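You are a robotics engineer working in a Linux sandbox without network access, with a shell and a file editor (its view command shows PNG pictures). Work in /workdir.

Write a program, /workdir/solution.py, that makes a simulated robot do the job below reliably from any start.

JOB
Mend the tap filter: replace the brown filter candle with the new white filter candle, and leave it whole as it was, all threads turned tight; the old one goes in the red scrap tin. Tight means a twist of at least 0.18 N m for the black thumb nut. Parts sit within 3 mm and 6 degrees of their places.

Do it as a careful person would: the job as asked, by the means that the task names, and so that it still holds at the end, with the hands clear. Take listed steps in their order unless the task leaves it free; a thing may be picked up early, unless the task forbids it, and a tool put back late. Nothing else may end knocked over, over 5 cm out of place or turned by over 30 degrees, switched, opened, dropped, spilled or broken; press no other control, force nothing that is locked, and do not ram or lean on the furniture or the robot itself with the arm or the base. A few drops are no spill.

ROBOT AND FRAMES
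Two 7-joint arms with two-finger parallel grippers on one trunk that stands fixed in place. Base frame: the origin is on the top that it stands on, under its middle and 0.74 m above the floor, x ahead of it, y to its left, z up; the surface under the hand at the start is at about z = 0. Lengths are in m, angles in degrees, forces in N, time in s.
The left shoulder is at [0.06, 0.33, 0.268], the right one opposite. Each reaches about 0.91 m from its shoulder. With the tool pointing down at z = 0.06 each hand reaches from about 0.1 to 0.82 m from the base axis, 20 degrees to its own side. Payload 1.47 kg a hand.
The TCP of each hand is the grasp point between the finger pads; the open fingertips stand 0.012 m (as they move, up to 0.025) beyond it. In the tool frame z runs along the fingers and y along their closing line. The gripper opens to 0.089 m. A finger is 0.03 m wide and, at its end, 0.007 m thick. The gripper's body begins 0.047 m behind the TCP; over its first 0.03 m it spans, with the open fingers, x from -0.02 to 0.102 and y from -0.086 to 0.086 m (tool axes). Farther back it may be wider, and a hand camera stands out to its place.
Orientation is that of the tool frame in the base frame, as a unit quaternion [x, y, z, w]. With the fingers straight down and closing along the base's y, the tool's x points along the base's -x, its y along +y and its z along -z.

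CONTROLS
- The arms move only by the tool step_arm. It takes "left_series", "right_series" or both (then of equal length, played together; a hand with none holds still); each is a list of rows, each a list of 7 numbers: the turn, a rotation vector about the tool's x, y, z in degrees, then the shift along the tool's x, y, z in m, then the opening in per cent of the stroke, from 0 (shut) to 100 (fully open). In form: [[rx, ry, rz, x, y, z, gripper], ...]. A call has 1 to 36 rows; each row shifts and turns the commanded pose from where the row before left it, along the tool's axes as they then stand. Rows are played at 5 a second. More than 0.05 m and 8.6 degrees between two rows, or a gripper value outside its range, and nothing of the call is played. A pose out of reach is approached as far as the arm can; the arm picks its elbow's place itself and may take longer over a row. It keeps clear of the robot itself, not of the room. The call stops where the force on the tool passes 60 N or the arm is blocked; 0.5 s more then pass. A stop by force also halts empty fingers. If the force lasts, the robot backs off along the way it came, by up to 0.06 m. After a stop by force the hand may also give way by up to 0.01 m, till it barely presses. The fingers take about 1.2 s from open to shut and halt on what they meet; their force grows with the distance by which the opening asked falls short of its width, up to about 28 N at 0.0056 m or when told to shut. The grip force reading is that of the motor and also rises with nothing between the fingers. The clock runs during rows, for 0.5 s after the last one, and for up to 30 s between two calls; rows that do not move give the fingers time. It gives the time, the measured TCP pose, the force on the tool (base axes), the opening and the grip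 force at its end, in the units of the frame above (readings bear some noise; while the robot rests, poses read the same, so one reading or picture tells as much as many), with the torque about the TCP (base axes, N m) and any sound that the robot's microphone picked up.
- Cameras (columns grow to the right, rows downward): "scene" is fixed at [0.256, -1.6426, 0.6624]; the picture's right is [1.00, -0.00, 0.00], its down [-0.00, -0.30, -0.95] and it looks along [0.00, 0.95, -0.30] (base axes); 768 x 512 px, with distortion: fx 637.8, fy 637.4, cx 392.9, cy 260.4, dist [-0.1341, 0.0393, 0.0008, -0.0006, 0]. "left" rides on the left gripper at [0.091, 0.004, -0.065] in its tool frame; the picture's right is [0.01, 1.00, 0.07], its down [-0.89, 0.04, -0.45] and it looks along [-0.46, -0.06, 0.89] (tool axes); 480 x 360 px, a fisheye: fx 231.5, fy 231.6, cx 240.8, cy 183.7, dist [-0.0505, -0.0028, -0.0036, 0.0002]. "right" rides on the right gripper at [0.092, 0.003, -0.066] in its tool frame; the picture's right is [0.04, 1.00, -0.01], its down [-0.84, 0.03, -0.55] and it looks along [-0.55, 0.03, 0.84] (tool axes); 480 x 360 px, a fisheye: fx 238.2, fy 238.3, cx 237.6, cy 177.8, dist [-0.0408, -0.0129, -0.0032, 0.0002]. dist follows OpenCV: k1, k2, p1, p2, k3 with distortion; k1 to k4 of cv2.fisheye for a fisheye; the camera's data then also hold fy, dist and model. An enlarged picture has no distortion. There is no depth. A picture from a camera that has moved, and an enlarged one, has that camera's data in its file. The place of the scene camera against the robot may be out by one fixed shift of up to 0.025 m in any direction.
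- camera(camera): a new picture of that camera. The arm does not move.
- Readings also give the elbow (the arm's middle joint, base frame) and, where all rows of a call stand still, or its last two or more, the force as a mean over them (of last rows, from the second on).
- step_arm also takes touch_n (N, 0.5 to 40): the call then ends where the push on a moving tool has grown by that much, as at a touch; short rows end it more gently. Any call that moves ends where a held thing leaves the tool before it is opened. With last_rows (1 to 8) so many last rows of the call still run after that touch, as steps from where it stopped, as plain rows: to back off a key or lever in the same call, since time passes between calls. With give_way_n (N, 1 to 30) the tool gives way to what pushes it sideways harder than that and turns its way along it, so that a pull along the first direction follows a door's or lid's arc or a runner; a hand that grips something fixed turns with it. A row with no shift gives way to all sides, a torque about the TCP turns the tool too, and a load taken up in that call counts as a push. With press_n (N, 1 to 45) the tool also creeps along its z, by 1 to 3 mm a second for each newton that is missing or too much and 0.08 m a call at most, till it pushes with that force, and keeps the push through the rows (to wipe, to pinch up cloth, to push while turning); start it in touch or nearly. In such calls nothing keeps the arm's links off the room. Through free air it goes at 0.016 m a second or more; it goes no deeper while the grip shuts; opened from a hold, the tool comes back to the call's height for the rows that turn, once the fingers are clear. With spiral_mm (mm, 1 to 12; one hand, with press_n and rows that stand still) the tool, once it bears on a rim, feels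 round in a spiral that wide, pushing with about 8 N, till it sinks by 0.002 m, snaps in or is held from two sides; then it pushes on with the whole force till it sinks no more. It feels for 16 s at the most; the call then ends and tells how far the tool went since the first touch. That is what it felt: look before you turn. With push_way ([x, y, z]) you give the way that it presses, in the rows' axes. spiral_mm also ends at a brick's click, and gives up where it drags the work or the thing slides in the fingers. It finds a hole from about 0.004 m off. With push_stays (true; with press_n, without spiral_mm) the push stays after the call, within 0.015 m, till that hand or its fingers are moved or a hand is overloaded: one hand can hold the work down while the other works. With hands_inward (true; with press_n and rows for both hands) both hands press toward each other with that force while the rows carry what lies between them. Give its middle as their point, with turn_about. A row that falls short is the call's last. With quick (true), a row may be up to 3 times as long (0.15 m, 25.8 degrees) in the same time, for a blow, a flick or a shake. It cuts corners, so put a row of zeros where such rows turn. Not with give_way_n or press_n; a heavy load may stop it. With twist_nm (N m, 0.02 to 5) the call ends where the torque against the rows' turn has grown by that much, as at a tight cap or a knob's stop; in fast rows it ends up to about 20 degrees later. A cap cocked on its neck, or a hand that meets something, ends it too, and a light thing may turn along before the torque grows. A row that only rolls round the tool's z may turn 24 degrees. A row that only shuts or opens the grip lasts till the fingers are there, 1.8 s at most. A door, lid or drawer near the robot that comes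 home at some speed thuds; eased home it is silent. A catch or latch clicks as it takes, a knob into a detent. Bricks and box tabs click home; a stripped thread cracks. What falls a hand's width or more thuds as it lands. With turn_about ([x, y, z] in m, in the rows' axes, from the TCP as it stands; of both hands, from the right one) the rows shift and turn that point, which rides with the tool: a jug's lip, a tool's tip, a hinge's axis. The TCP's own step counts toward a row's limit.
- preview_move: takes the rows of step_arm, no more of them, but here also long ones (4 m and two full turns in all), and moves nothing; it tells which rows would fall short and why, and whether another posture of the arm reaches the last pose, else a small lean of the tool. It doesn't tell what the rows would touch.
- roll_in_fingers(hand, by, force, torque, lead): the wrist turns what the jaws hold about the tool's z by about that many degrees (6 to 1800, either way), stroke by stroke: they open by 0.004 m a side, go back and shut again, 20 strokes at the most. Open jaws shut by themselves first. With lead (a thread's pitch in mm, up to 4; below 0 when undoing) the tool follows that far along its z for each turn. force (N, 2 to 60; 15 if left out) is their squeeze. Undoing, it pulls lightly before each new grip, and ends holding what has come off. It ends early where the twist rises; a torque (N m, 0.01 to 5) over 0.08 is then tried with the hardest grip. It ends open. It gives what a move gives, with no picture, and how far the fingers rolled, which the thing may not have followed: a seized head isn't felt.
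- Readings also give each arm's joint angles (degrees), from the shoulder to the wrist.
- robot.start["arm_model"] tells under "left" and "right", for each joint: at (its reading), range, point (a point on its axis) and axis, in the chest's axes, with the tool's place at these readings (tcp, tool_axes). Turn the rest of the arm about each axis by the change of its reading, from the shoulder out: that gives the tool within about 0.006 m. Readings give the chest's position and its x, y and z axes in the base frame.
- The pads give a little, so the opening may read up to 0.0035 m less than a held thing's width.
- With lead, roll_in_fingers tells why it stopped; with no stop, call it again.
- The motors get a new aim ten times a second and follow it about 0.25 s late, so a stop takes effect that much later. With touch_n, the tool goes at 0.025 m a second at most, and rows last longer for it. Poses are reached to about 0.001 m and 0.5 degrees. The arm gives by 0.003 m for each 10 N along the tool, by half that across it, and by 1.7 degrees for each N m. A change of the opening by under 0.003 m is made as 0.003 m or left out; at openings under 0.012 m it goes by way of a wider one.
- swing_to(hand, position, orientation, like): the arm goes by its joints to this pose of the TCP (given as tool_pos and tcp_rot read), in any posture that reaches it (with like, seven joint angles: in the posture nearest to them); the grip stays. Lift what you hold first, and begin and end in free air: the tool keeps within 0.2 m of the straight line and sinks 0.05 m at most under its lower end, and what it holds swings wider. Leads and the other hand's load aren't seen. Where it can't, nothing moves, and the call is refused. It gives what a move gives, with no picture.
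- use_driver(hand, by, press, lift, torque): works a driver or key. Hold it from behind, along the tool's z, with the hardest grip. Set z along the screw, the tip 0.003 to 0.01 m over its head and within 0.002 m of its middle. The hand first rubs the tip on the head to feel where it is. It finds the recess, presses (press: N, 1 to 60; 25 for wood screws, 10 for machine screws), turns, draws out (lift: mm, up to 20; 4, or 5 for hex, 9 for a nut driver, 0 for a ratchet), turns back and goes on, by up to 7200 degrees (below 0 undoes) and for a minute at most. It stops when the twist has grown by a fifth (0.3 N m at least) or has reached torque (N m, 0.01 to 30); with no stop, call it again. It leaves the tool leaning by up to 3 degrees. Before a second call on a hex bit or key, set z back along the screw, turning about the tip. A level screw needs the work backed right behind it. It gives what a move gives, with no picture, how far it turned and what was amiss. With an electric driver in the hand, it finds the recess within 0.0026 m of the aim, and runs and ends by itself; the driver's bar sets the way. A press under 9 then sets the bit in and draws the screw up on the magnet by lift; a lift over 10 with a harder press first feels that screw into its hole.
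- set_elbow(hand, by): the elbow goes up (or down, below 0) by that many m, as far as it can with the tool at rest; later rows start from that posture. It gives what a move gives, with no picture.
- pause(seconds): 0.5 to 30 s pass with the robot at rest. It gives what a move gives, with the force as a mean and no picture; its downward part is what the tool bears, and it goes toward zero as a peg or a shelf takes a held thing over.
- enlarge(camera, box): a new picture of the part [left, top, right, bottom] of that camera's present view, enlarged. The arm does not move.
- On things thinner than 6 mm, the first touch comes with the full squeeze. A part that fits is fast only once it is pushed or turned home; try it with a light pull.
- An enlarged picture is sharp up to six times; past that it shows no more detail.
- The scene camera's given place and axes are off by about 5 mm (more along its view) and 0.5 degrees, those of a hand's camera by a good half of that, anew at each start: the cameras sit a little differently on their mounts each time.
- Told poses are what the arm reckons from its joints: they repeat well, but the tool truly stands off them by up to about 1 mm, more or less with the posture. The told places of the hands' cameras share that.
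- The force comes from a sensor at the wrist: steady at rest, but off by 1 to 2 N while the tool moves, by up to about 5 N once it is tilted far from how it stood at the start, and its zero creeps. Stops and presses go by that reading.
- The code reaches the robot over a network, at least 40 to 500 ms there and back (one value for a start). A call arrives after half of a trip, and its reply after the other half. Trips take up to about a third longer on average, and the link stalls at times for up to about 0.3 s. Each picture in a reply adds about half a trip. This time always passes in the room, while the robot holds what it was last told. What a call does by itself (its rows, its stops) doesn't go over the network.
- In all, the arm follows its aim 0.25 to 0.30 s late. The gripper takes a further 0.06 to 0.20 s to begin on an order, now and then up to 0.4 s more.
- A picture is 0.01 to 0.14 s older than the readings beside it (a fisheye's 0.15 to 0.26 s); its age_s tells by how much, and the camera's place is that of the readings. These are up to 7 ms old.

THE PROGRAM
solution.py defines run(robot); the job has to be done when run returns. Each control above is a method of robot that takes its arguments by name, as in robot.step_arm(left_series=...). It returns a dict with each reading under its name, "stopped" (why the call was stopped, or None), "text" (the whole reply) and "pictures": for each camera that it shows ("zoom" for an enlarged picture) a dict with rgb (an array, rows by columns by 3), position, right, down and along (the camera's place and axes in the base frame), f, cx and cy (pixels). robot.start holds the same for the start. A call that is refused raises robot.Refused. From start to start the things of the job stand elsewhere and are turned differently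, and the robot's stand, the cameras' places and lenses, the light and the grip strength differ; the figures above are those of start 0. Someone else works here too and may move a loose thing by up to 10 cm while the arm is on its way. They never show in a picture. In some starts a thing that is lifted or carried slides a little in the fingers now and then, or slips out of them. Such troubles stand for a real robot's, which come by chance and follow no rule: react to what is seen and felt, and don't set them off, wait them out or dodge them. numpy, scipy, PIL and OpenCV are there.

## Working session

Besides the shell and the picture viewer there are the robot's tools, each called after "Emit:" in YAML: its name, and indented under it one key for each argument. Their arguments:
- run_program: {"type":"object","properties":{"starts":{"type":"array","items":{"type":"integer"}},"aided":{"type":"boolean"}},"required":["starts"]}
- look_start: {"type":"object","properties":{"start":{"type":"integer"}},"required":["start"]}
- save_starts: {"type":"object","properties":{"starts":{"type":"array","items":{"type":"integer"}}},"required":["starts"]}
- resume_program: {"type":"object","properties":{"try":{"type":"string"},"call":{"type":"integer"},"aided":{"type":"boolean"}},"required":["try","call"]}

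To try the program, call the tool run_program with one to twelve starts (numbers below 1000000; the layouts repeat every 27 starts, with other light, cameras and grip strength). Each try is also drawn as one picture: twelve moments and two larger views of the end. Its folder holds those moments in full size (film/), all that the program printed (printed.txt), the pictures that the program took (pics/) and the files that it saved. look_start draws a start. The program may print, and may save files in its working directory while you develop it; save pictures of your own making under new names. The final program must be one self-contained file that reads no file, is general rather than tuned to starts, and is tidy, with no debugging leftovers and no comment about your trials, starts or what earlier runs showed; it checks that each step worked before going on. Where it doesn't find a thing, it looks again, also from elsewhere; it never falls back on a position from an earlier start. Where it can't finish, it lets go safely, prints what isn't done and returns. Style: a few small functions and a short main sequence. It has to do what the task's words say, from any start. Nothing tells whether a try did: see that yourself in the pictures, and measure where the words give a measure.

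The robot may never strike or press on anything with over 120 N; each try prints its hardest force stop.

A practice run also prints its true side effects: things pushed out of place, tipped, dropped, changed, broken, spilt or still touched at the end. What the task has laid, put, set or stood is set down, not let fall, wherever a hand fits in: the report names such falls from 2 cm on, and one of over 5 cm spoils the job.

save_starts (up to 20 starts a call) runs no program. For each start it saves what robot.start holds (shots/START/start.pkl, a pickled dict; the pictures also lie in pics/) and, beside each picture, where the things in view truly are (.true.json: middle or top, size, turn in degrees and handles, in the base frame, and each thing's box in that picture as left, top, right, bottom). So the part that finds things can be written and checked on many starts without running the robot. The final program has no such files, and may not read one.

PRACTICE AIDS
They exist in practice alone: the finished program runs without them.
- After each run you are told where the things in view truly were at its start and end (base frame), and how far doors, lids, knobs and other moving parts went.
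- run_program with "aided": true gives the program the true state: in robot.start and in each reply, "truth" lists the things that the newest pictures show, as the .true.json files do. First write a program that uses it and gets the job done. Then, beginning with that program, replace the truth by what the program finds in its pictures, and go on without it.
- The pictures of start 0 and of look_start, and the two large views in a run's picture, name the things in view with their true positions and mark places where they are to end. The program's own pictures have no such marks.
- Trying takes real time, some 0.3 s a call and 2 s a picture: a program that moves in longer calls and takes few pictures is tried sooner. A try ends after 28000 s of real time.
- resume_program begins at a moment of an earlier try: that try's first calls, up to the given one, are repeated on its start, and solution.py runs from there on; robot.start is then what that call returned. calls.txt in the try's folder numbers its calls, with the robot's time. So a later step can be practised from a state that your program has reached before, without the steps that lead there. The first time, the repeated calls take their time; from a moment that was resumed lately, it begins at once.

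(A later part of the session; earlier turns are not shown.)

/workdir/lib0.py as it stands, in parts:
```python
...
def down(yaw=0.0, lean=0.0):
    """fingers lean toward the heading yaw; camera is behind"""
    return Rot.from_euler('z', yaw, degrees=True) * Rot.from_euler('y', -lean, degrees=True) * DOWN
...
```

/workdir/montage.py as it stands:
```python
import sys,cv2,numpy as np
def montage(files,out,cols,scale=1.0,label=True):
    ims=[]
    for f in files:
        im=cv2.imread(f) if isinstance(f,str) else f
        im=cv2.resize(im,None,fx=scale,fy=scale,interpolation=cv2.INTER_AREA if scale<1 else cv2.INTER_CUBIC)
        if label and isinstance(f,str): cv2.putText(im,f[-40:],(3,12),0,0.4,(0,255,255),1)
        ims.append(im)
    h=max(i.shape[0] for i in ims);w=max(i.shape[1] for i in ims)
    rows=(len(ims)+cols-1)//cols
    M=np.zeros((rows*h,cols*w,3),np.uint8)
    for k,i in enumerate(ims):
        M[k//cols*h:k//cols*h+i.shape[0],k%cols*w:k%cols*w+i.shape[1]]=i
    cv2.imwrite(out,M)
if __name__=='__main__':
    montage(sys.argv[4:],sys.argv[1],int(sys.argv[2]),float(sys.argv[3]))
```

Emit:
run_program:
  starts: [1]
  aided: true

```text
start 1: the program ran to its end; ended at 217 s after 153 calls; force stops 1, the hardest at 60 N; side effects: none; picture: runs/006_start1/film.png
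truly, at the start (base frame, m): blue filter foot middle [0.293, -0.035, 0.074], turned -111.0 degrees; white filter candle middle [0.295, 0.269, 0.045], turned -171.0 degrees; clear filter tube middle [0.293, -0.035, 0.071], turned -111.0 degrees; blue filter lid middle [0.293, -0.035, 0.127], turned -111.0 degrees; black thumb nut middle [0.293, -0.035, 0.146], turned -111.0 degrees; brown filter candle middle [0.293, -0.035, 0.071], turned -111.0 degrees; scrap top [0.308, -0.267, -0.004], turned -76.0 degrees; red scrap tin middle [0.308, -0.267, 0.007], turned -76.0 degrees; tap filter leaflet middle [0.595, -0.05, 0.125], turned -85.0 degrees; candle board middle [0.314, 0.246, 0.004], turned -66.0 degrees
truly, at the end (base frame, m): blue filter foot middle [0.293, -0.035, 0.074], turned -111.0 degrees; white filter candle middle [0.295, 0.269, 0.045], turned -171.0 degrees; clear filter tube middle [0.213, -0.145, 0.042], turned -115.0 degrees; blue filter lid middle [0.315, -0.166, 0.016], turned -121.0 degrees; black thumb nut middle [0.394, -0.135, 0.0], turned 130.0 degrees; brown filter candle middle [0.292, -0.035, 0.071], turned -118.0 degrees; scrap top [0.308, -0.269, -0.004], turned -76.0 degrees; candle board middle [0.314, 0.246, 0.004], turned -66.0 degrees; red scrap tin middle [0.308, -0.269, 0.007], turned -76.0 degrees; tap filter leaflet middle [0.595, -0.05, 0.125], turned -85.0 degrees
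```

```bash
cd /workdir; R=$(ls -d runs/*start1 | tail -1); ls $R; cat $R/log.txt | grep -v "^r  t\|roll300\|jaws.* 0.[0-9] j7" | cut -c1-260
```

```text
calls.txt
film
film.png
log.txt
pics
printed.txt
solution.py
l  t 2.6 p [0.2067, 0.0878, 0.2419] r [-55.4, -39.8, 0.3] F [0.3, 0.0, 0.6] T [0.05, 0.09, 0.0] w 0.0888 0.1 j7 -159.8 
l  t 5.4 p [0.2118, 0.0806, 0.192] r [-55.3, -39.9, 0.0] F [0.0, -0.1, 0.7] T [0.06, 0.06, 0.03] w 0.0888 0.1 j7 -129.3  left hand out of reach, approached as far as the arm can: row 2 (row 2: joint 4 at its end (1 is at the shoulder); short by 0.019 m and 0.0
   TRUE ('blue foot', [0.293, -0.035, 0.074], -111.0, 0) ('clear tube', [0.293, -0.035, 0.071], -111.0, 0) ('blue lid', [0.293, -0.035, 0.127], -111.0, 0) ('black thumb nut', [0.293, -0.035, 0.146], -111.0, 0) ('brown candle', [0.293, -0.035, 0.071], -111.0, 0
   TRUE ('blue foot', [0.293, -0.035, 0.074], -111.0, 0) ('clear tube', [0.293, -0.035, 0.071], -111.0, 0) ('blue lid', [0.293, -0.035, 0.127], -111.0, 0) ('black thumb nut', [0.293, -0.035, 0.146], -111.0, 0) ('brown candle', [0.293, -0.035, 0.071], -111.0, 0
l  t 7.6 p [0.2236, 0.0643, 0.2121] r [-55.1, -29.6, 0.2] F [0.0, -0.1, 0.3] T [0.03, 0.02, 0.03] w 0.036 1.1 j7 -123.5 
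l  t 8.7 p [0.2418, 0.038, 0.183] r [-54.9, -29.5, 0.1] F [0.0, -0.2, 0.4] T [0.05, 0.04, 0.04] w 0.0 22.3 j7 -122.0 
l touch 0.058 t 12.2 p [0.2415, 0.0376, 0.1428] r [-55.0, -29.6, 0.1] F [0.0, -0.1, 0.2] T [0.03, 0.03, 0.02] w 0.0 22.8 j7 -121.2 
tip z 0.12979140161565025 s 0.9593023255813955
l  t 13.2 p [0.2416, 0.0378, 0.1634] r [-55.0, -29.7, 0.2] F [0.0, -0.2, 0.5] T [0.05, 0.03, 0.03] w 0.0 23.1 j7 -121.7 
l  t 14.1 p [0.2463, 0.0318, 0.1831] r [-55.1, -29.6, 0.2] F [-0.3, -0.1, 0.6] T [0.05, -0.01, 0.04] w 0.0 22.7 j7 -121.8 
l touch 0.050 t 17.6 p [0.2468, 0.031, 0.1427] r [-55.0, -29.6, 0.1] F [-0.1, -0.3, 0.5] T [0.07, 0.03, 0.04] w 0.0 22.9 j7 -121.0 
tip z 0.12969140161565024 s 0.9593023255813955
l  t 18.5 p [0.2465, 0.0311, 0.163] r [-55.0, -29.7, 0.0] F [-0.2, -0.9, -0.1] T [0.09, -0.02, 0.07] w 0.0 23.2 j7 -121.4 
l  t 19.4 p [0.2508, 0.0248, 0.1827] r [-55.0, -29.8, -0.0] F [0.1, -0.3, 0.2] T [0.04, 0.03, 0.02] w 0.0 22.6 j7 -121.5 
l touch 0.042 t 23.0 p [0.2513, 0.0243, 0.1423] r [-54.9, -29.6, -0.0] F [-0.3, -0.4, 0.5] T [0.09, 0.0, 0.06] w 0.0 22.5 j7 -120.7 
tip z 0.12929140161565025 s 0.9593023255813955
l press t 24.7 p [0.2512, 0.0243, 0.1131] r [-55.0, -29.8, -0.0] F [0.1, -0.2, 0.6] T [0.07, 0.05, 0.02] w 0.0 22.6 j7 -119.6 
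r jaws t 30.1 p [0.2926, -0.0348, 0.1647] r [20.0, -0.0, 0.1] F [-0.3, 1.2, 0.5] T [0.02, 0.03, -0.02] w 0.0248 28.2 j7 -141.8 
r roll-6 t 31.3 p [0.2926, -0.0349, 0.1647] r [25.5, -0.0, 0.1] F [-0.2, 0.6, 0.0] T [0.02, -0.02, -0.16] w 0.0248 27.6 j7 -147.4 
r roll-6 t 32.4 p [0.2927, -0.0349, 0.1647] r [31.7, 0.0, 0.3] F [-0.5, -0.8, 1.6] T [-0.08, -0.01, -0.15] w 0.0248 27.6 j7 -152.6 
r roll-6 t 33.6 p [0.2927, -0.035, 0.1647] r [37.9, 0.0, 0.3] F [0.0, -0.3, 0.4] T [0.0, 0.03, -0.1] w 0.0248 27.8 j7 -158.6 
l pause t 34.8 p [0.2509, 0.0247, 0.099] r [-55.0, -29.8, -0.0] F [0.0, -0.4, 0.5] T [0.08, 0.04, 0.05] w 0.0 22.7 j7 -119.2 
   TRUE ('blue foot', [0.293, -0.035, 0.074], -111.0, 0) ('black thumb nut', [0.293, -0.035, 0.146], -93.0, 0)
l  t 36.0 p [0.2508, 0.0247, 0.1286] r [-55.0, -29.8, -0.0] F [-0.4, -0.3, 0.4] T [0.07, -0.03, 0.06] w 0.0 22.6 j7 -120.2 
l  t 37.6 p [0.2116, 0.0803, 0.0677] r [-54.8, -40.0, -0.2] F [0.0, -0.3, 0.8] T [0.1, 0.07, 0.05] w 0.0888 0.8 j7 -103.3 
r roll303 t 42.3 p [0.2929, -0.0353, 0.1644] r [93.9, -0.2, -0.0] F [0.1, 0.3, 0.1] T [-0.05, 0.02, -0.01] w 0.0336 0.1 j7 136.4 
r jaws t 43.8 p [0.2932, -0.0352, 0.1645] r [94.0, -0.2, -0.0] F [1.3, 0.3, 0.4] T [-0.07, -0.01, -0.03] w 0.0244 27.6 j7 136.3 
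r roll-300 t 48.0 p [0.2929, -0.0352, 0.1653] r [34.2, -0.1, -0.1] F [0.9, 1.5, -2.0] T [0.0, -0.03, 0.02] w 0.0244 27.6 j7 -155.4 
   TRUE ('blue foot', [0.293, -0.035, 0.074], -111.0, 0) ('black thumb nut', [0.293, -0.035, 0.147], -153.0, 0)
r jaws t 55.1 p [0.2931, -0.0352, 0.1658] r [94.0, -0.2, -0.1] F [-0.6, 0.0, 0.5] T [-0.02, -0.02, -0.01] w 0.0244 28.2 j7 136.5 
r roll-300 t 58.5 p [0.2926, -0.0351, 0.1669] r [34.3, -0.1, -0.0] F [-0.4, 0.5, 0.3] T [-0.03, -0.03, 0.01] w 0.0244 27.5 j7 -155.2 
   TRUE ('blue foot', [0.293, -0.035, 0.074], -111.0, 0) ('black thumb nut', [0.293, -0.035, 0.148], 148.0, 0)
r jaws t 64.6 p [0.2931, -0.035, 0.167] r [94.0, -0.2, -0.0] F [-1.3, 0.2, 0.4] T [-0.02, 0.0, 0.0] w 0.0248 27.9 j7 136.1 
r roll-300 t 68.7 p [0.2928, -0.0351, 0.1681] r [34.6, -0.1, -0.1] F [0.3, 0.4, -0.3] T [-0.03, -0.04, 0.02] w 0.0248 27.9 j7 -155.0 
   TRUE ('blue foot', [0.293, -0.035, 0.074], -111.0, 0) ('black thumb nut', [0.293, -0.035, 0.149], 88.0, 0)
r jaws t 76.0 p [0.2928, -0.0354, 0.1687] r [94.2, -0.2, -0.1] F [-0.7, 0.4, 0.2] T [-0.06, -0.02, 0.01] w 0.0244 27.8 j7 135.9 
r roll-300 t 79.3 p [0.2927, -0.035, 0.1699] r [34.3, -0.1, -0.0] F [-0.3, 0.7, 0.4] T [-0.04, -0.03, -0.02] w 0.0244 27.8 j7 -155.4 
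   TRUE ('blue foot', [0.293, -0.035, 0.074], -111.0, 0) ('black thumb nut', [0.293, -0.035, 0.15], 28.0, 0)
r jaws t 85.5 p [0.293, -0.0352, 0.17] r [94.2, -0.1, -0.1] F [-0.5, 0.1, 0.5] T [-0.03, -0.01, -0.01] w 0.0244 28.0 j7 136.3 
r roll-300 t 88.8 p [0.2927, -0.0351, 0.1709] r [34.2, -0.0, -0.3] F [0.1, 1.5, -1.1] T [0.0, -0.03, -0.01] w 0.0244 28.2 j7 -154.9 
   TRUE ('blue foot', [0.293, -0.035, 0.074], -111.0, 0) ('black thumb nut', [0.293, -0.035, 0.152], -32.0, 0)
r jaws t 95.0 p [0.2932, -0.0354, 0.171] r [94.1, 0.1, 0.1] F [-1.2, 0.2, 0.3] T [-0.03, -0.04, -0.01] w 0.0248 27.7 j7 135.8 
r roll-300 t 99.2 p [0.293, -0.0351, 0.1716] r [34.1, 0.2, 0.1] F [0.8, 1.5, -3.2] T [-0.01, -0.04, 0.02] w 0.0248 28.4 j7 -154.8 
   TRUE ('blue foot', [0.293, -0.035, 0.074], -111.0, 0) ('black thumb nut', [0.293, -0.035, 0.153], -92.0, 0)
r jaws t 106.3 p [0.2931, -0.0348, 0.1732] r [94.2, 0.0, -0.2] F [1.3, 0.4, 0.2] T [-0.03, -0.05, -0.01] w 0.0244 28.0 j7 135.9 
r roll-300 t 109.6 p [0.2931, -0.0347, 0.1742] r [34.2, 0.0, -0.1] F [0.0, 0.2, 0.1] T [-0.04, -0.01, -0.02] w 0.0244 27.6 j7 -154.5 
   TRUE ('blue foot', [0.293, -0.035, 0.074], -111.0, 0) ('black thumb nut', [0.293, -0.035, 0.154], -152.0, 0)
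r pull t 111.4 p [0.293, -0.0348, 0.1743] r [34.1, 0.0, -0.1] F [1.4, 2.7, -6.7] T [0.05, -0.07, 0.02] w 0.0244 27.8 j7 -154.4 
r jaws t 118.4 p [0.293, -0.0357, 0.174] r [94.1, -0.2, -0.1] F [0.1, 0.2, 0.2] T [-0.02, -0.01, -0.01] w 0.0244 27.9 j7 135.8 
r roll-300 t 121.7 p [0.2929, -0.0351, 0.1754] r [34.2, 0.2, 0.1] F [-0.2, 0.3, -0.1] T [-0.03, -0.02, 0.0] w 0.0244 27.7 j7 -155.6 
   TRUE ('blue foot', [0.293, -0.035, 0.074], -111.0, 0) ('black thumb nut', [0.293, -0.034, 0.155], 148.0, 0)
r pull t 123.5 p [0.2927, -0.035, 0.1786] r [34.0, 0.2, 0.1] F [-0.1, 0.3, -0.2] T [-0.05, -0.02, 0.0] w 0.0244 28.0 j7 -154.6 
   TRUE ('blue foot', [0.293, -0.035, 0.074], -111.0, 0) ('clear tube', [0.293, -0.035, 0.071], -111.0, 0) ('blue lid', [0.293, -0.035, 0.127], -111.0, 0) ('black thumb nut', [0.293, -0.035, 0.168], 148.0, 0) ('brown candle', [0.293, -0.035, 0.071], -111.0, 0)
   TRUE ('blue foot', [0.293, -0.035, 0.074], -111.0, 0) ('clear tube', [0.293, -0.035, 0.071], -111.0, 0) ('blue lid', [0.293, -0.035, 0.127], -111.0, 0) ('black thumb nut', [0.293, -0.035, 0.168], 148.0, 0) ('brown candle', [0.293, -0.035, 0.071], -111.0, 0)
r pause t 128.7 p [0.2931, -0.0351, 0.2089] r [20.2, 0.2, 0.2] F [-0.3, 0.0, 0.1] T [0.01, -0.03, -0.01] w 0.0244 28.3 j7 -141.1 
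r set t 134.2 p [0.3931, -0.1351, 0.0204] r [20.0, 0.1, -0.1] F [-0.4, 0.4, 0.5] T [-0.04, -0.07, 0.0] w 0.024 27.3 j7 -176.3 stopped in row 8 (right hand): the force on the tool changed by as much as 
   TRUE ('blue foot', [0.293, -0.035, 0.074], -111.0, 0) ('clear tube', [0.293, -0.035, 0.071], -111.0, 0) ('blue lid', [0.293, -0.035, 0.127], -111.0, 0) ('black thumb nut', [0.394, -0.135, 0.0], 130.0, 0) ('brown candle', [0.293, -0.035, 0.071], -111.0, 0)
r pause t 138.4 p [0.3931, -0.1353, 0.0705] r [20.0, 0.1, -0.1] F [-0.3, 0.2, 0.2] T [-0.03, -0.04, 0.0] w 0.044 0.0 j7 -170.1 
   TRUE ('blue foot', [0.293, -0.035, 0.074], -111.0, 0) ('clear tube', [0.293, -0.035, 0.071], -111.0, 0) ('blue lid', [0.293, -0.035, 0.127], -111.0, 0) ('black thumb nut', [0.394, -0.135, 0.0], 130.0, 0) ('brown candle', [0.293, -0.035, 0.071], -111.0, 0)
   TRUE ('blue foot', [0.293, -0.035, 0.074], -111.0, 0) ('clear tube', [0.293, -0.035, 0.071], -111.0, 0) ('blue lid', [0.293, -0.035, 0.127], -111.0, 0) ('black thumb nut', [0.394, -0.135, 0.0], 130.0, 0) ('brown candle', [0.293, -0.035, 0.071], -111.0, 0)
r jaws t 147.7 p [0.2932, -0.0348, 0.154] r [20.1, 0.1, -0.1] F [-0.4, 0.2, 0.3] T [-0.03, -0.06, 0.01] w 0.0296 28.4 j7 -146.7 
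r lid up t 149.6 p [0.2938, -0.0351, 0.2099] r [20.1, 0.1, -0.1] F [-0.2, -0.2, -1.3] T [0.03, -0.03, 0.0] w 0.0296 28.0 j7 -146.5 
r pause t 150.8 p [0.2937, -0.0351, 0.2095] r [20.1, 0.1, -0.1] F [-0.3, -0.1, -1.2] T [0.01, -0.05, 0.0] w 0.0296 27.4 j7 -146.5 
   TRUE ('blue foot', [0.293, -0.035, 0.074], -111.0, 0) ('clear tube', [0.293, -0.035, 0.071], -111.0, 0) ('blue lid', [0.294, -0.035, 0.182], -111.0, 0) ('black thumb nut', [0.394, -0.135, 0.0], 130.0, 0) ('brown candle', [0.293, -0.035, 0.071], -111.0, 0)
   TRUE ('blue foot', [0.293, -0.035, 0.074], -111.0, 0) ('clear tube', [0.293, -0.035, 0.071], -111.0, 0) ('blue lid', [0.294, -0.035, 0.182], -111.0, 0) ('black thumb nut', [0.394, -0.135, 0.0], 130.0, 0) ('brown candle', [0.293, -0.035, 0.071], -111.0, 0)
r set t 156.4 p [0.3139, -0.1647, 0.0601] r [20.2, 0.2, -0.5] F [-0.6, 0.3, 0.5] T [-0.05, -0.06, 0.0] w 0.0296 27.8 j7 -160.0 stopped in row 2 (right hand): the force on the tool changed by as much as  stops so far: 1, the hardest at 60 N
   TRUE ('blue foot', [0.293, -0.035, 0.074], -111.0, 0) ('clear tube', [0.293, -0.035, 0.071], -111.0, 0) ('blue lid', [0.315, -0.166, 0.016], -121.0, 47) ('black thumb nut', [0.394, -0.135, 0.0], 130.0, 0) ('brown candle', [0.293, -0.035, 0.071], -111.0, 0)
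r pause t 161.0 p [0.3139, -0.1647, 0.1098] r [20.2, 0.2, -0.5] F [-0.4, -0.1, 0.0] T [0.0, -0.06, 0.0] w 0.0528 0.1 j7 -158.6  stops so far: 1, the hardest at 60 N
   TRUE ('blue foot', [0.293, -0.035, 0.074], -111.0, 0) ('clear tube', [0.293, -0.035, 0.071], -111.0, 0) ('blue lid', [0.315, -0.166, 0.016], -121.0, 47) ('black thumb nut', [0.394, -0.135, 0.0], 130.0, 0) ('brown candle', [0.293, -0.035, 0.071], -111.0, 0)
r jaws t 171.3 p [0.2937, -0.0341, 0.1196] r [20.1, 0.5, -0.3] F [-0.2, 0.1, 0.0] T [-0.01, -0.03, 0.0] w 0.0532 27.6 j7 -147.5  stops so far: 1, the hardest at 60 N
r tube up t 173.8 p [0.2941, -0.0336, 0.2797] r [20.1, 0.5, -0.3] F [-0.2, 0.0, -2.0] T [0.0, -0.04, -0.01] w 0.0528 26.9 j7 -146.9  stops so far: 1, the hardest at 60 N
r pause t 175.0 p [0.2942, -0.0335, 0.2794] r [20.1, 0.5, -0.3] F [-0.4, 0.1, -2.0] T [-0.01, -0.06, -0.01] w 0.0528 26.2 j7 -146.9  stops so far: 1, the hardest at 60 N
   TRUE ('blue foot', [0.293, -0.035, 0.074], -111.0, 0) ('clear tube', [0.293, -0.034, 0.231], -115.0, 0) ('blue lid', [0.315, -0.166, 0.016], -121.0, 47) ('black thumb nut', [0.394, -0.135, 0.0], 130.0, 0) ('brown candle', [0.293, -0.035, 0.071], -111.0, 0)
   TRUE ('blue foot', [0.293, -0.035, 0.074], -111.0, 0) ('clear tube', [0.293, -0.034, 0.231], -115.0, 0) ('blue lid', [0.315, -0.166, 0.016], -121.0, 47) ('black thumb nut', [0.394, -0.135, 0.0], 130.0, 0) ('brown candle', [0.293, -0.035, 0.071], -111.0, 0)
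r set t 181.8 p [0.214, -0.1446, 0.0902] r [20.1, 0.5, -0.3] F [-0.4, -0.1, -1.5] T [0.02, -0.07, 0.0] w 0.0528 25.9 j7 -145.0 stopped in row 8 (right hand): the force on the tool changed by as much as  stops so far: 1, the hardest at 60 N
   TRUE ('blue foot', [0.293, -0.035, 0.074], -111.0, 0) ('clear tube', [0.213, -0.145, 0.042], -115.0, 0) ('blue lid', [0.315, -0.166, 0.016], -121.0, 47) ('black thumb nut', [0.394, -0.135, 0.0], 130.0, 0) ('brown candle', [0.293, -0.035, 0.071], -111.0, 0)
r pause t 186.3 p [0.2141, -0.1447, 0.1405] r [20.1, 0.5, -0.3] F [-0.2, -0.2, 0.1] T [0.03, -0.03, 0.0] w 0.0752 0.0 j7 -144.9  stops so far: 1, the hardest at 60 N
   TRUE ('blue foot', [0.293, -0.035, 0.074], -111.0, 0) ('clear tube', [0.213, -0.145, 0.042], -115.0, 0) ('blue lid', [0.315, -0.166, 0.016], -121.0, 47) ('black thumb nut', [0.394, -0.135, 0.0], 130.0, 0) ('brown candle', [0.293, -0.035, 0.071], -111.0, 0)
r palm? t 195.3 p [0.2934, -0.0343, 0.11] r [20.0, 0.4, -0.2] F [-1.8, -2.4, 3.3] T [0.09, -0.09, -0.01] w 0.0532 0.0 j7 -147.3 stopped in row 24 (right hand): the force on the tool changed by as much as stops so far: 1, the hardest at 60 N
rod top 0.157
r jaws t 197.9 p [0.2937, -0.0339, 0.1145] r [20.2, 0.5, -0.3] F [-0.6, -0.3, 0.1] T [-0.05, -0.04, 0.0] w 0.0336 27.8 j7 -147.3  stops so far: 1, the hardest at 60 N
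r candle up t 199.3 p [0.2936, -0.0337, 0.1949] r [20.1, 0.3, -0.2] F [-0.5, 0.2, 0.1] T [-0.02, -0.06, 0.0] w 0.0 11.2 j7 -146.5 stopped in row 5 (right hand): the held thing left the tool; the commanded  stops so far: 1, the hardest at 60 N
r pause t 200.5 p [0.2935, -0.0338, 0.1953] r [20.2, 0.5, -0.3] F [-0.3, 0.2, 0.1] T [-0.03, -0.05, 0.0] w 0.0 22.8 j7 -146.6  stops so far: 1, the hardest at 60 N
   TRUE ('blue foot', [0.293, -0.035, 0.074], -111.0, 0) ('clear tube', [0.213, -0.145, 0.042], -115.0, 0) ('blue lid', [0.315, -0.166, 0.016], -121.0, 47) ('black thumb nut', [0.394, -0.135, 0.0], 130.0, 0) ('brown candle', [0.292, -0.035, 0.071], -118.0, 0)
   TRUE ('blue foot', [0.293, -0.035, 0.074], -111.0, 0) ('clear tube', [0.213, -0.145, 0.042], -115.0, 0) ('blue lid', [0.315, -0.166, 0.016], -121.0, 47) ('black thumb nut', [0.394, -0.135, 0.0], 130.0, 0) ('brown candle', [0.292, -0.035, 0.071], -118.0, 0)
r set t 207.5 p [0.3086, -0.2665, 0.0744] r [20.2, 0.5, -0.3] F [-0.5, 0.1, 0.3] T [-0.01, -0.07, 0.0] w 0.0 21.9 j7 -165.9  stops so far: 1, the hardest at 60 N
   TRUE ('blue foot', [0.293, -0.035, 0.074], -111.0, 0) ('clear tube', [0.213, -0.145, 0.042], -115.0, 0) ('blue lid', [0.315, -0.166, 0.016], -121.0, 47) ('black thumb nut', [0.394, -0.135, 0.0], 130.0, 0) ('brown candle', [0.292, -0.035, 0.071], -118.0, 0)
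r pause t 212.2 p [0.3086, -0.2665, 0.1244] r [20.2, 0.5, -0.4] F [-0.4, 0.1, 0.2] T [-0.02, -0.06, 0.0] w 0.0528 0.0 j7 -165.9  stops so far: 1, the hardest at 60 N
   TRUE ('blue foot', [0.293, -0.035, 0.074], -111.0, 0) ('clear tube', [0.213, -0.145, 0.042], -115.0, 0) ('blue lid', [0.315, -0.166, 0.016], -121.0, 47) ('black thumb nut', [0.394, -0.135, 0.0], 130.0, 0) ('brown candle', [0.292, -0.035, 0.071], -118.0, 0)
```

```bash
cd /workdir && R=runs/006_start1; grep -n "t 15[0-7]\.\|t 13[0-9]\." $R/log.txt | cut -c1-330; ls $R/pics/*zoom.png; python3 montage.py v/a.png 4 1 $(ls $R/pics/*zoom.png | tail -n +3 | head -16)
```

```text
77:r  t 130.2 p [0.3935, -0.1358, 0.209] r [20.1, 0.1, 0.0] F [-0.3, 0.1, -0.1] T [-0.01, -0.04, 0.0] w 0.024 27.9 j7 -159.1 
78:r  t 131.9 p [0.3927, -0.1351, 0.0362] r [20.0, 0.1, -0.1] F [-0.5, 0.4, 0.0] T [-0.04, -0.07, 0.0] w 0.024 27.8 j7 -175.0 
79:r set t 134.2 p [0.3931, -0.1351, 0.0204] r [20.0, 0.1, -0.1] F [-0.4, 0.4, 0.5] T [-0.04, -0.07, 0.0] w 0.024 27.3 j7 -176.3 stopped in row 8 (right hand): the force on the tool changed by as much as 
80:r jaws t 135.5 p [0.3931, -0.1351, 0.0204] r [20.0, 0.1, -0.1] F [-0.5, 0.2, 0.3] T [-0.04, -0.07, 0.0] w 0.044 0.0 j7 -176.3 
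81:r  t 136.6 p [0.393, -0.1354, 0.0708] r [20.0, 0.0, -0.1] F [-0.4, 0.4, 0.2] T [-0.05, -0.06, 0.0] w 0.044 0.0 j7 -170.1 
83:r pause t 138.4 p [0.3931, -0.1353, 0.0705] r [20.0, 0.1, -0.1] F [-0.3, 0.2, 0.2] T [-0.03, -0.04, 0.0] w 0.044 0.0 j7 -170.1 
84:r  t 139.9 p [0.3924, -0.1352, 0.2225] r [20.0, -0.1, -0.1] F [-0.7, -0.1, -0.1] T [0.02, -0.11, -0.01] w 0.044 0.2 j7 -164.2 
91:r pause t 150.8 p [0.2937, -0.0351, 0.2095] r [20.1, 0.1, -0.1] F [-0.3, -0.1, -1.2] T [0.01, -0.05, 0.0] w 0.0296 27.4 j7 -146.5 
94:r  t 153.4 p [0.3127, -0.1661, 0.2088] r [20.1, 0.1, 0.0] F [-0.4, 0.2, -1.2] T [-0.04, -0.06, 0.0] w 0.0296 27.6 j7 -158.5 
95:r  t 155.3 p [0.314, -0.165, 0.0601] r [20.2, 0.2, -0.7] F [-0.2, -0.4, 0.2] T [-0.03, -0.08, 0.0] w 0.0296 28.1 j7 -160.0 stopped in row 5 (right hand): the force on the tool passed its limit at 60 stops so far: 1, the hardest at 60 N
96:r set t 156.4 p [0.3139, -0.1647, 0.0601] r [20.2, 0.2, -0.5] F [-0.6, 0.3, 0.5] T [-0.05, -0.06, 0.0] w 0.0296 27.8 j7 -160.0 stopped in row 2 (right hand): the force on the tool changed by as much as  stops so far: 1, the hardest at 60 N
runs/006_start1/pics/005_zoom.png
runs/006_start1/pics/007_zoom.png
runs/006_start1/pics/093_zoom.png
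runs/006_start1/pics/095_zoom.png
runs/006_start1/pics/106_zoom.png
runs/006_start1/pics/111_zoom.png
runs/006_start1/pics/114_zoom.png
runs/006_start1/pics/121_zoom.png
runs/006_start1/pics/123_zoom.png
runs/006_start1/pics/131_zoom.png
runs/006_start1/pics/136_zoom.png
runs/006_start1/pics/143_zoom.png
runs/006_start1/pics/145_zoom.png
runs/006_start1/pics/153_zoom.png
runs/006_start1/pics/159_zoom.png
runs/006_start1/pics/167_zoom.png
runs/006_start1/pics/169_zoom.png
runs/006_start1/pics/177_zoom.png
runs/006_start1/pics/182_zoom.png
```

View /workdir/v/a.png

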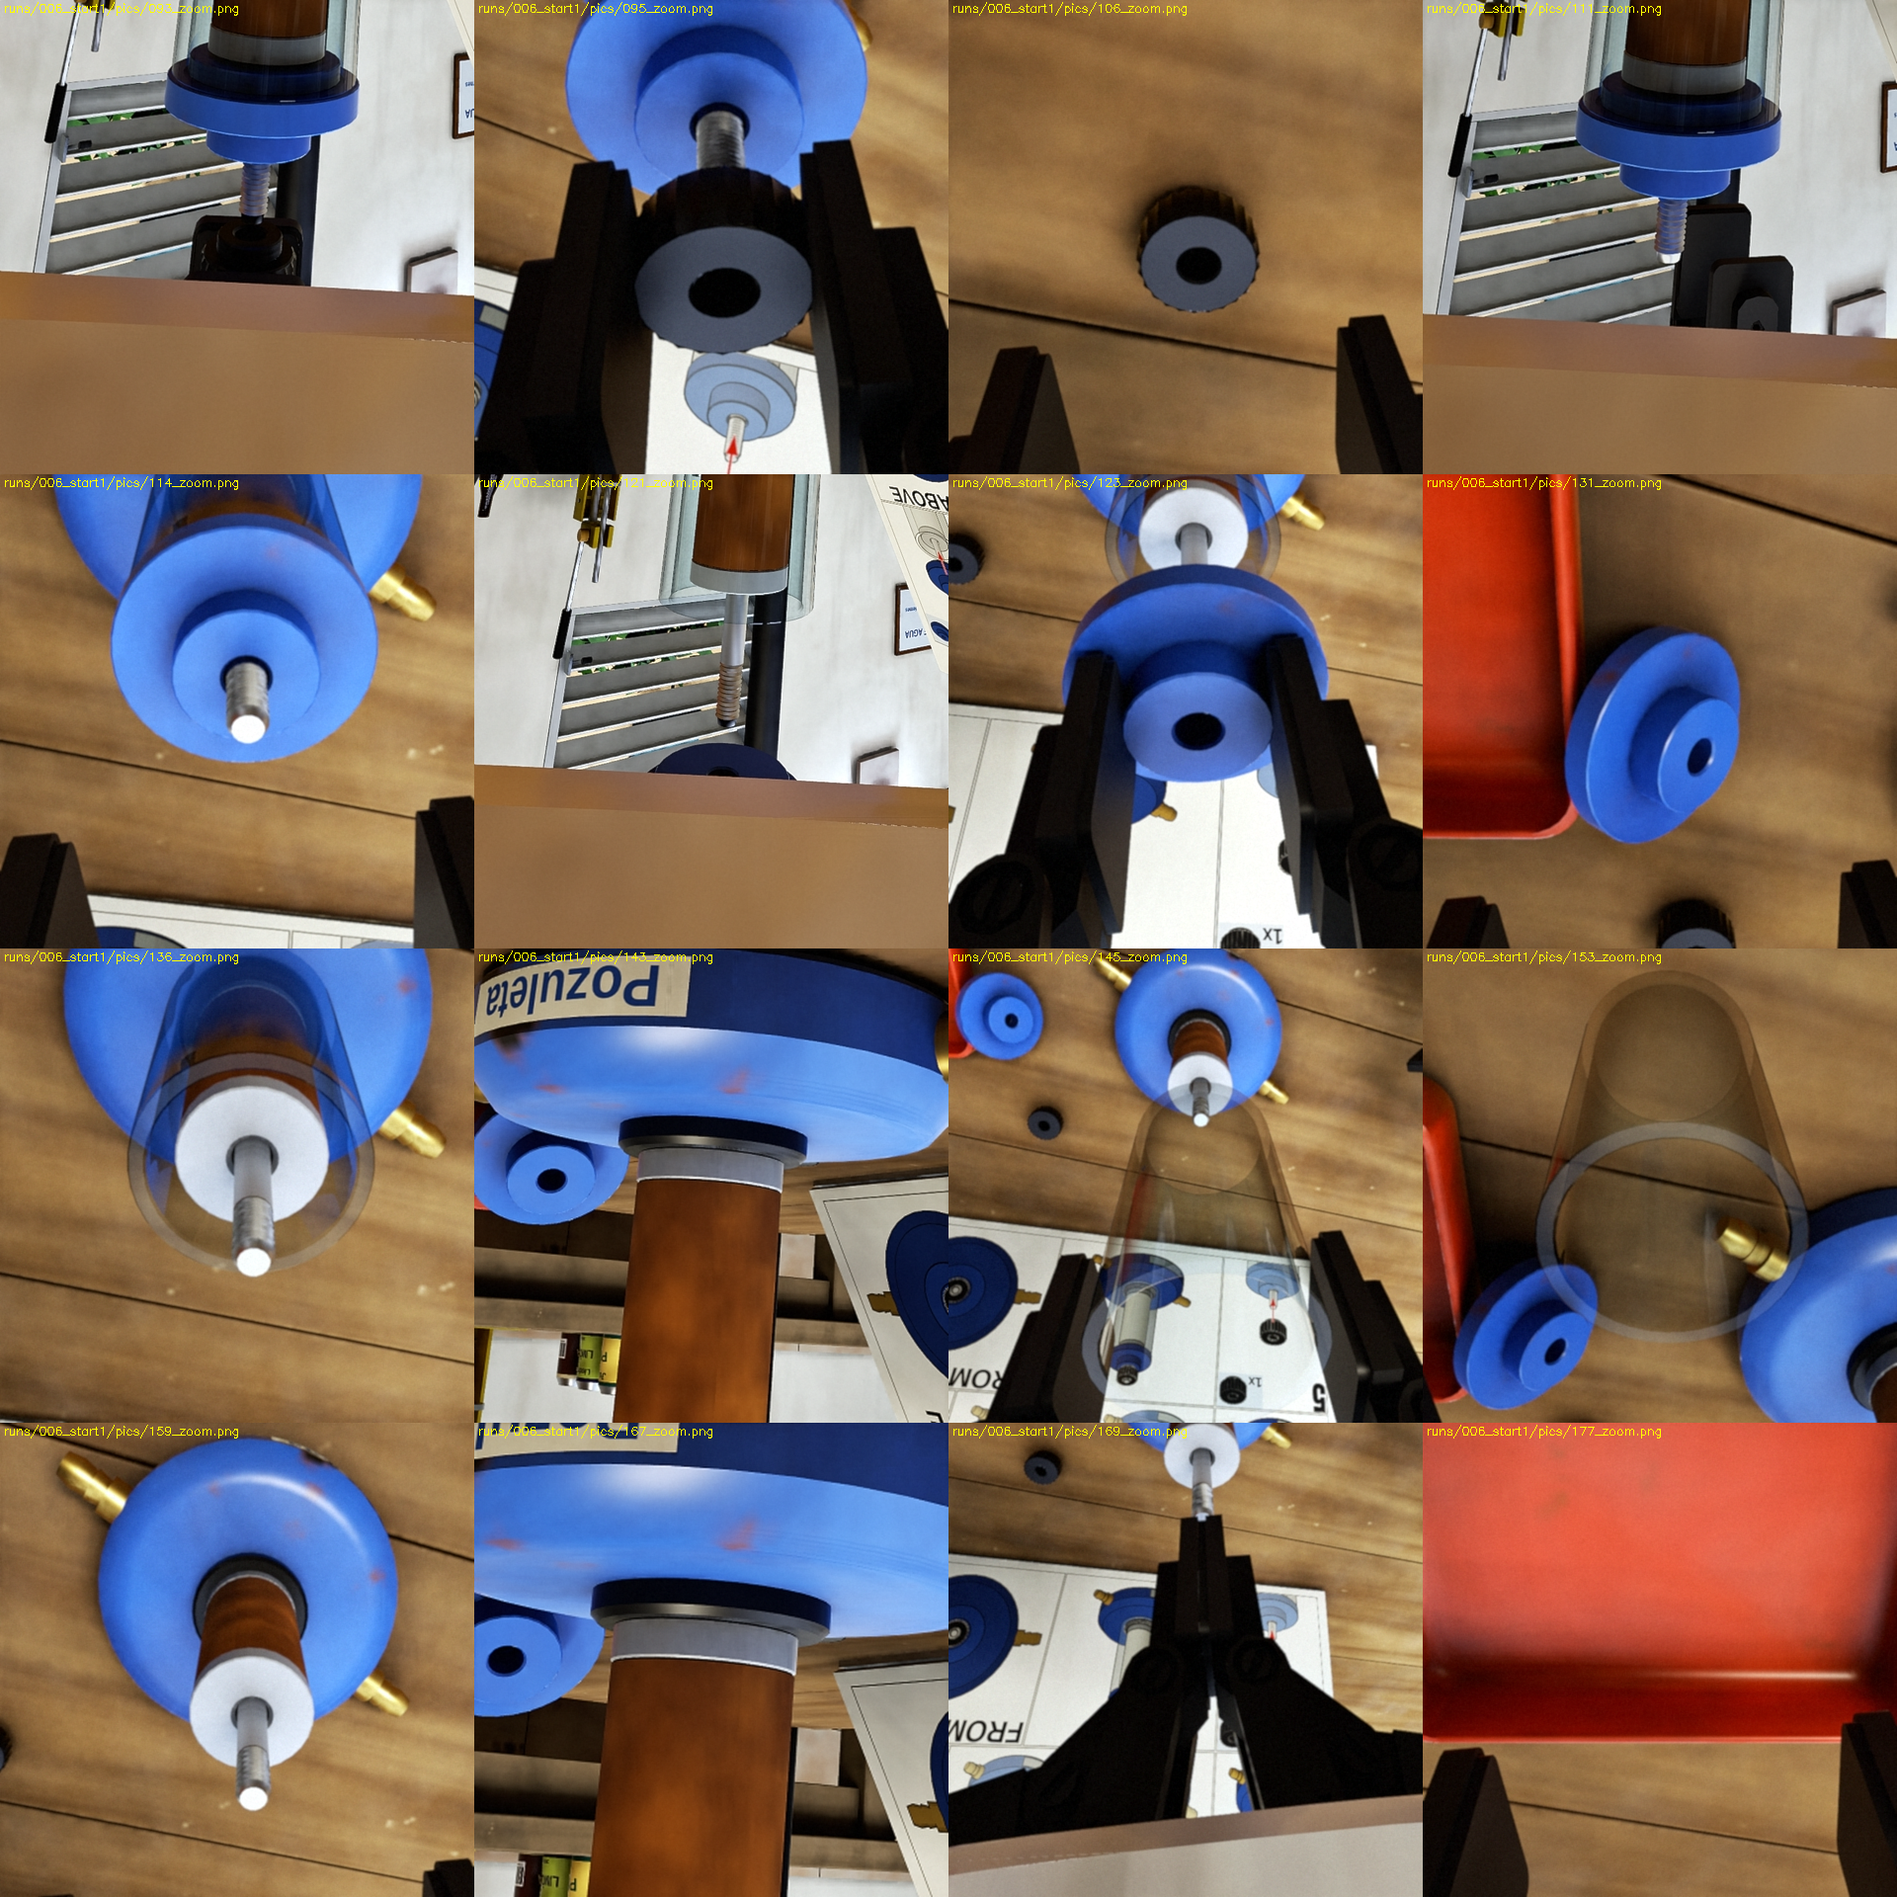

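```bash
cd /workdir && cat > kin.py <<'E'
import pickle, numpy as np
from scipy.spatial.transform import Rotation as Rot
from scipy.optimize import least_squares
from lib0 import down
st=pickle.load(open('shots/0/start.pkl','rb'))
def fk(m,q,pts=False):
    R=np.eye(3);t=np.zeros(3);P=[]
    for a,p,ax,qi in zip(m['at'],m['point'],m['axis'],q):
        Ri=Rot.from_rotvec(np.radians(qi-a)*np.array(ax)).as_matrix()
        P.append(R@p+t+[0,0,.268])
        t=t+R@(p-Ri@p);R=R@Ri
    if pts: return np.array(P)
    return R@m['tcp']+t+[0,0,.268], R@np.array(m['tool_axes']).T
if __name__=='__main__':
    m=st['arm_model']['right']
    for j4 in (0,20,23,30,60,90,150,165,175,181):
        P=fk(m,[0,0,0,j4,0,0,0],True); print(j4, np.linalg.norm(P[4]-P[0]).round(3))
    for side in ('left','right'):
        m=st['arm_model'][side]
        for q in ([0,0,0,90,0,90,0],[30,0,0,90,0,90,0],[0,0,0,90,0,90,30],[0,0,30,90,0,90,0]):
            p,R=fk(m,q); print(side,q,p.round(3),(Rot.from_matrix(R)*down().inv()).as_euler('ZYX',degrees=True).round(1), (fk(m,q,True)[4]-p).round(3))
E
python3 kin.py; grep -h "^l .*t 5.4" runs/006_start1/log.txt; python3 montage.py v/a.png 2 1 runs/006_start1/pics/0{27,28,29,30,31,32,33}_scene.png 2>/dev/null; ls runs/006_start1/pics/*scene*.png;  python3 montage.py v/sc1.png 4 0.62 shots/{9,10,12,13,15,16,18,19,21,23,25,26}/pics/000_scene.png
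```

```text
0 0.636
20 0.649
23 0.649
30 0.648
60 0.615
90 0.542
150 0.293
165 0.217
175 0.165
181 0.134
left [0, 0, 0, 90, 0, 90, 0] [0.531 0.33  0.392] [-180.    0.   -0.] [-0.076  0.     0.247]
left [30, 0, 0, 90, 0, 90, 0] [0.468 0.094 0.392] [150.   0.  -0.] [-0.066  0.038  0.247]
left [0, 0, 0, 90, 0, 90, 30] [0.531 0.33  0.392] [-150.    0.    0.] [-0.076  0.     0.247]
left [0, 0, 30, 90, 0, 90, 0] [0.468 0.094 0.392] [150.   0.   0.] [-0.066  0.038  0.247]
right [0, 0, 0, 90, 0, 90, 0] [ 0.531 -0.33   0.392] [180.  -0.   0.] [-0.076  0.     0.247]
right [30, 0, 0, 90, 0, 90, 0] [ 0.468 -0.095  0.392] [-150.   -0.    0.] [-0.066 -0.038  0.247]
right [0, 0, 0, 90, 0, 90, 30] [ 0.531 -0.33   0.392] [150.  -0.   0.] [-0.076  0.     0.247]
right [0, 0, 30, 90, 0, 90, 0] [ 0.468 -0.095  0.392] [-150.   -0.    0.] [-0.066 -0.038  0.247]
l  t 5.4 p [0.2118, 0.0806, 0.192] r [-55.3, -39.9, 0.0] F [0.0, -0.1, 0.7] T [0.06, 0.06, 0.03] w 0.0888 0.1 j7 -129.3  left hand out of reach, approached as far as the arm can: row 2 (row 2: joint 4 at its end (1 is at the shoulder); short by 0.019 m and 0.0 degrees)
runs/006_start1/pics/000_scene.png
runs/006_start1/pics/024_scene.png
runs/006_start1/pics/031_scene.png
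```

View /workdir/v/sc1.png

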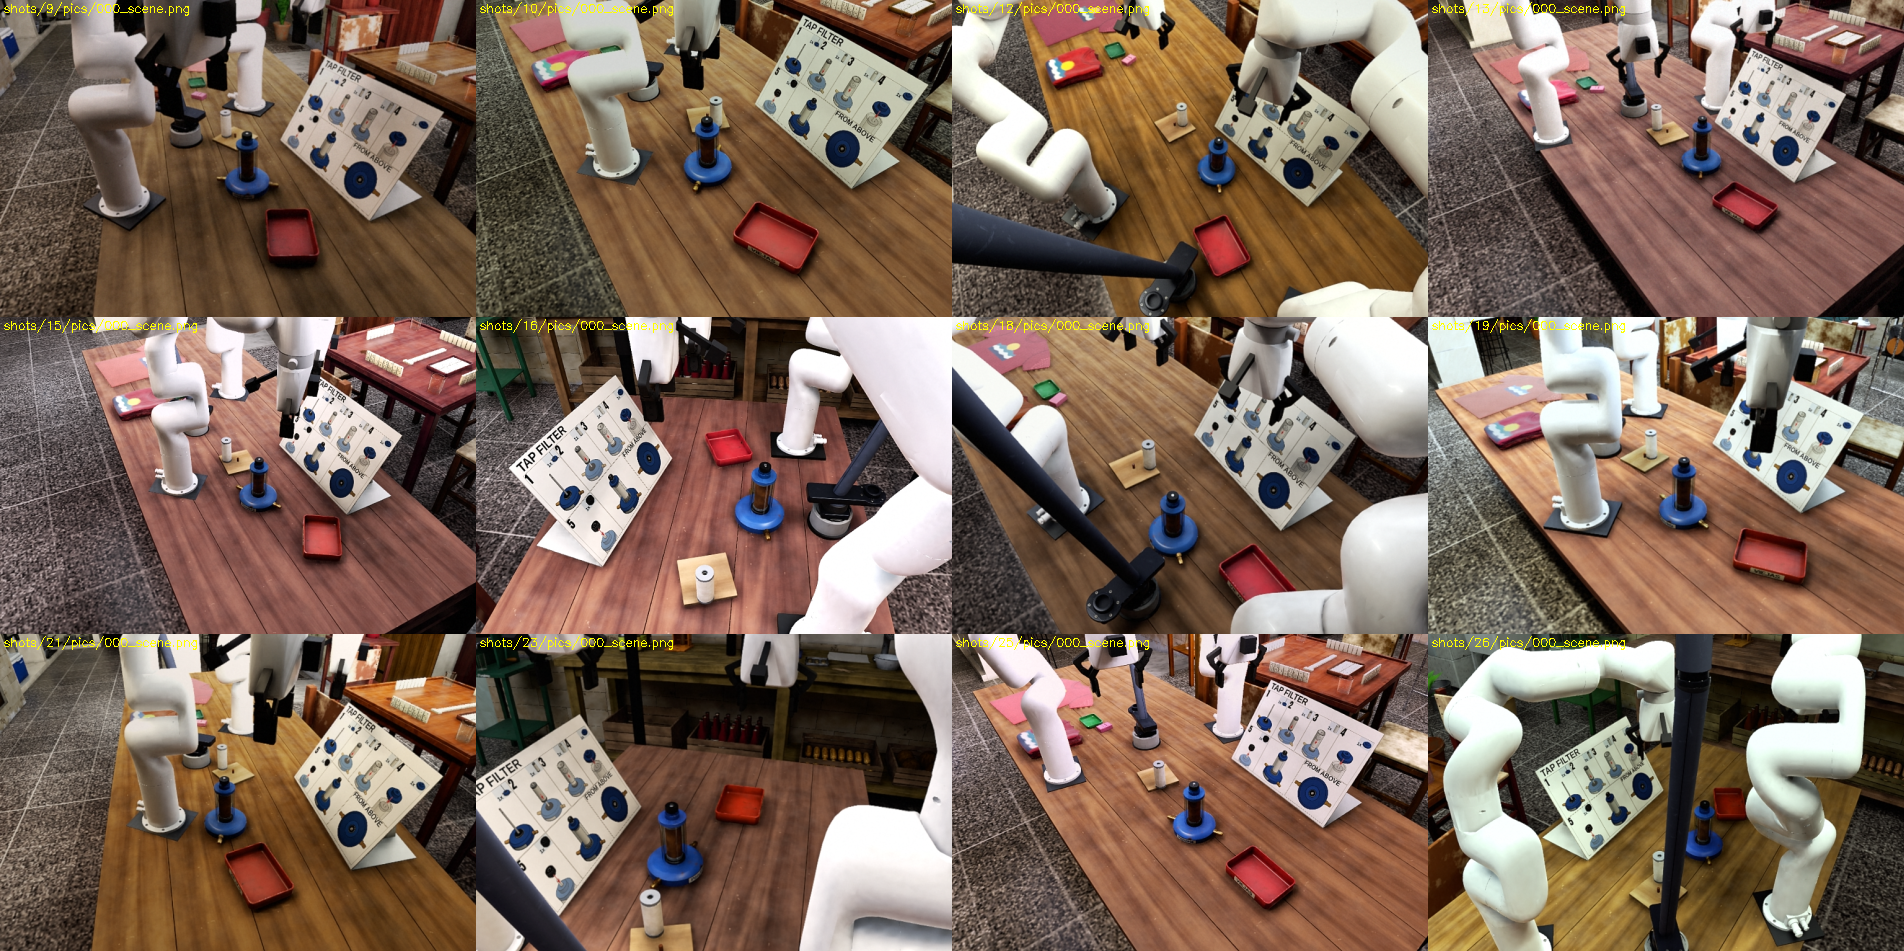

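```bash
cd /workdir && cat > meas.py <<'E'
import json, sys, numpy as np, cv2
from montage import montage
def load(f):
    d=json.load(open(f.replace('.png','.json')))
    d={k:(np.array(v) if isinstance(v,list) else v) for k,v in d.items()}
    d['rgb']=cv2.imread(f)[:,:,::-1].copy(); return d
def ray(p,u,v):
    d=np.array([(u-p['cx'])/p['f'],(v-p['cy'])/p['f'],1])
    return d@np.array([p['right'],p['down'],p['along']])
def side(f,c,zr,rr,px=0.0001):
    """picture warped to the vertical plane through the axis"""
    p=load(f); n=np.array(c)-p['position']; n[2]=0; n/=np.linalg.norm(n); t=np.cross(n,[0,0,1])
    R,Zz=np.meshgrid(np.arange(-rr,rr,px),np.arange(zr[1],zr[0],-px))
    P=np.array(c)+R[...,None]*t+Zz[...,None]*[0,0,1]
    d=(P-p['position'])@np.array([p['right'],p['down'],p['along']]).T
    im=cv2.remap(p['rgb'][:,:,::-1],(p['cx']+p['f']*d[...,0]/d[...,2]).astype('f'),(p['cy']+p['f']*d[...,1]/d[...,2]).astype('f'),1)
    im=(255*(im/255.)**0.6).astype(np.uint8)
    for z in range(int(zr[0]*1000),int(zr[1]*1000),5):
        y=int((zr[1]-z/1000)/px); cv2.line(im,(0,y),(25,y),(0,255,255)); cv2.putText(im,str(z),(28,y+4),0,0.4,(0,255,255))
    return im
if __name__=='__main__':
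    R='runs/006_start1/pics/'; c=[0.293,-0.035,-0.008]
    print(load(R+'143_zoom.png')['position'])
    montage([side(R+'143_zoom.png',c,(-0.03,0.06),0.07,0.00015),side(R+'111_zoom.png',c,(0.11,0.17),0.04),side(R+'121_zoom.png',c,(0.11,0.18),0.04),side(R+'093_zoom.png',c,(0.14,0.185),0.03,0.00007)],'v/a.png',2)
E
python3 meas.py
```

```text
[0.1509 0.1714 0.0618]
```

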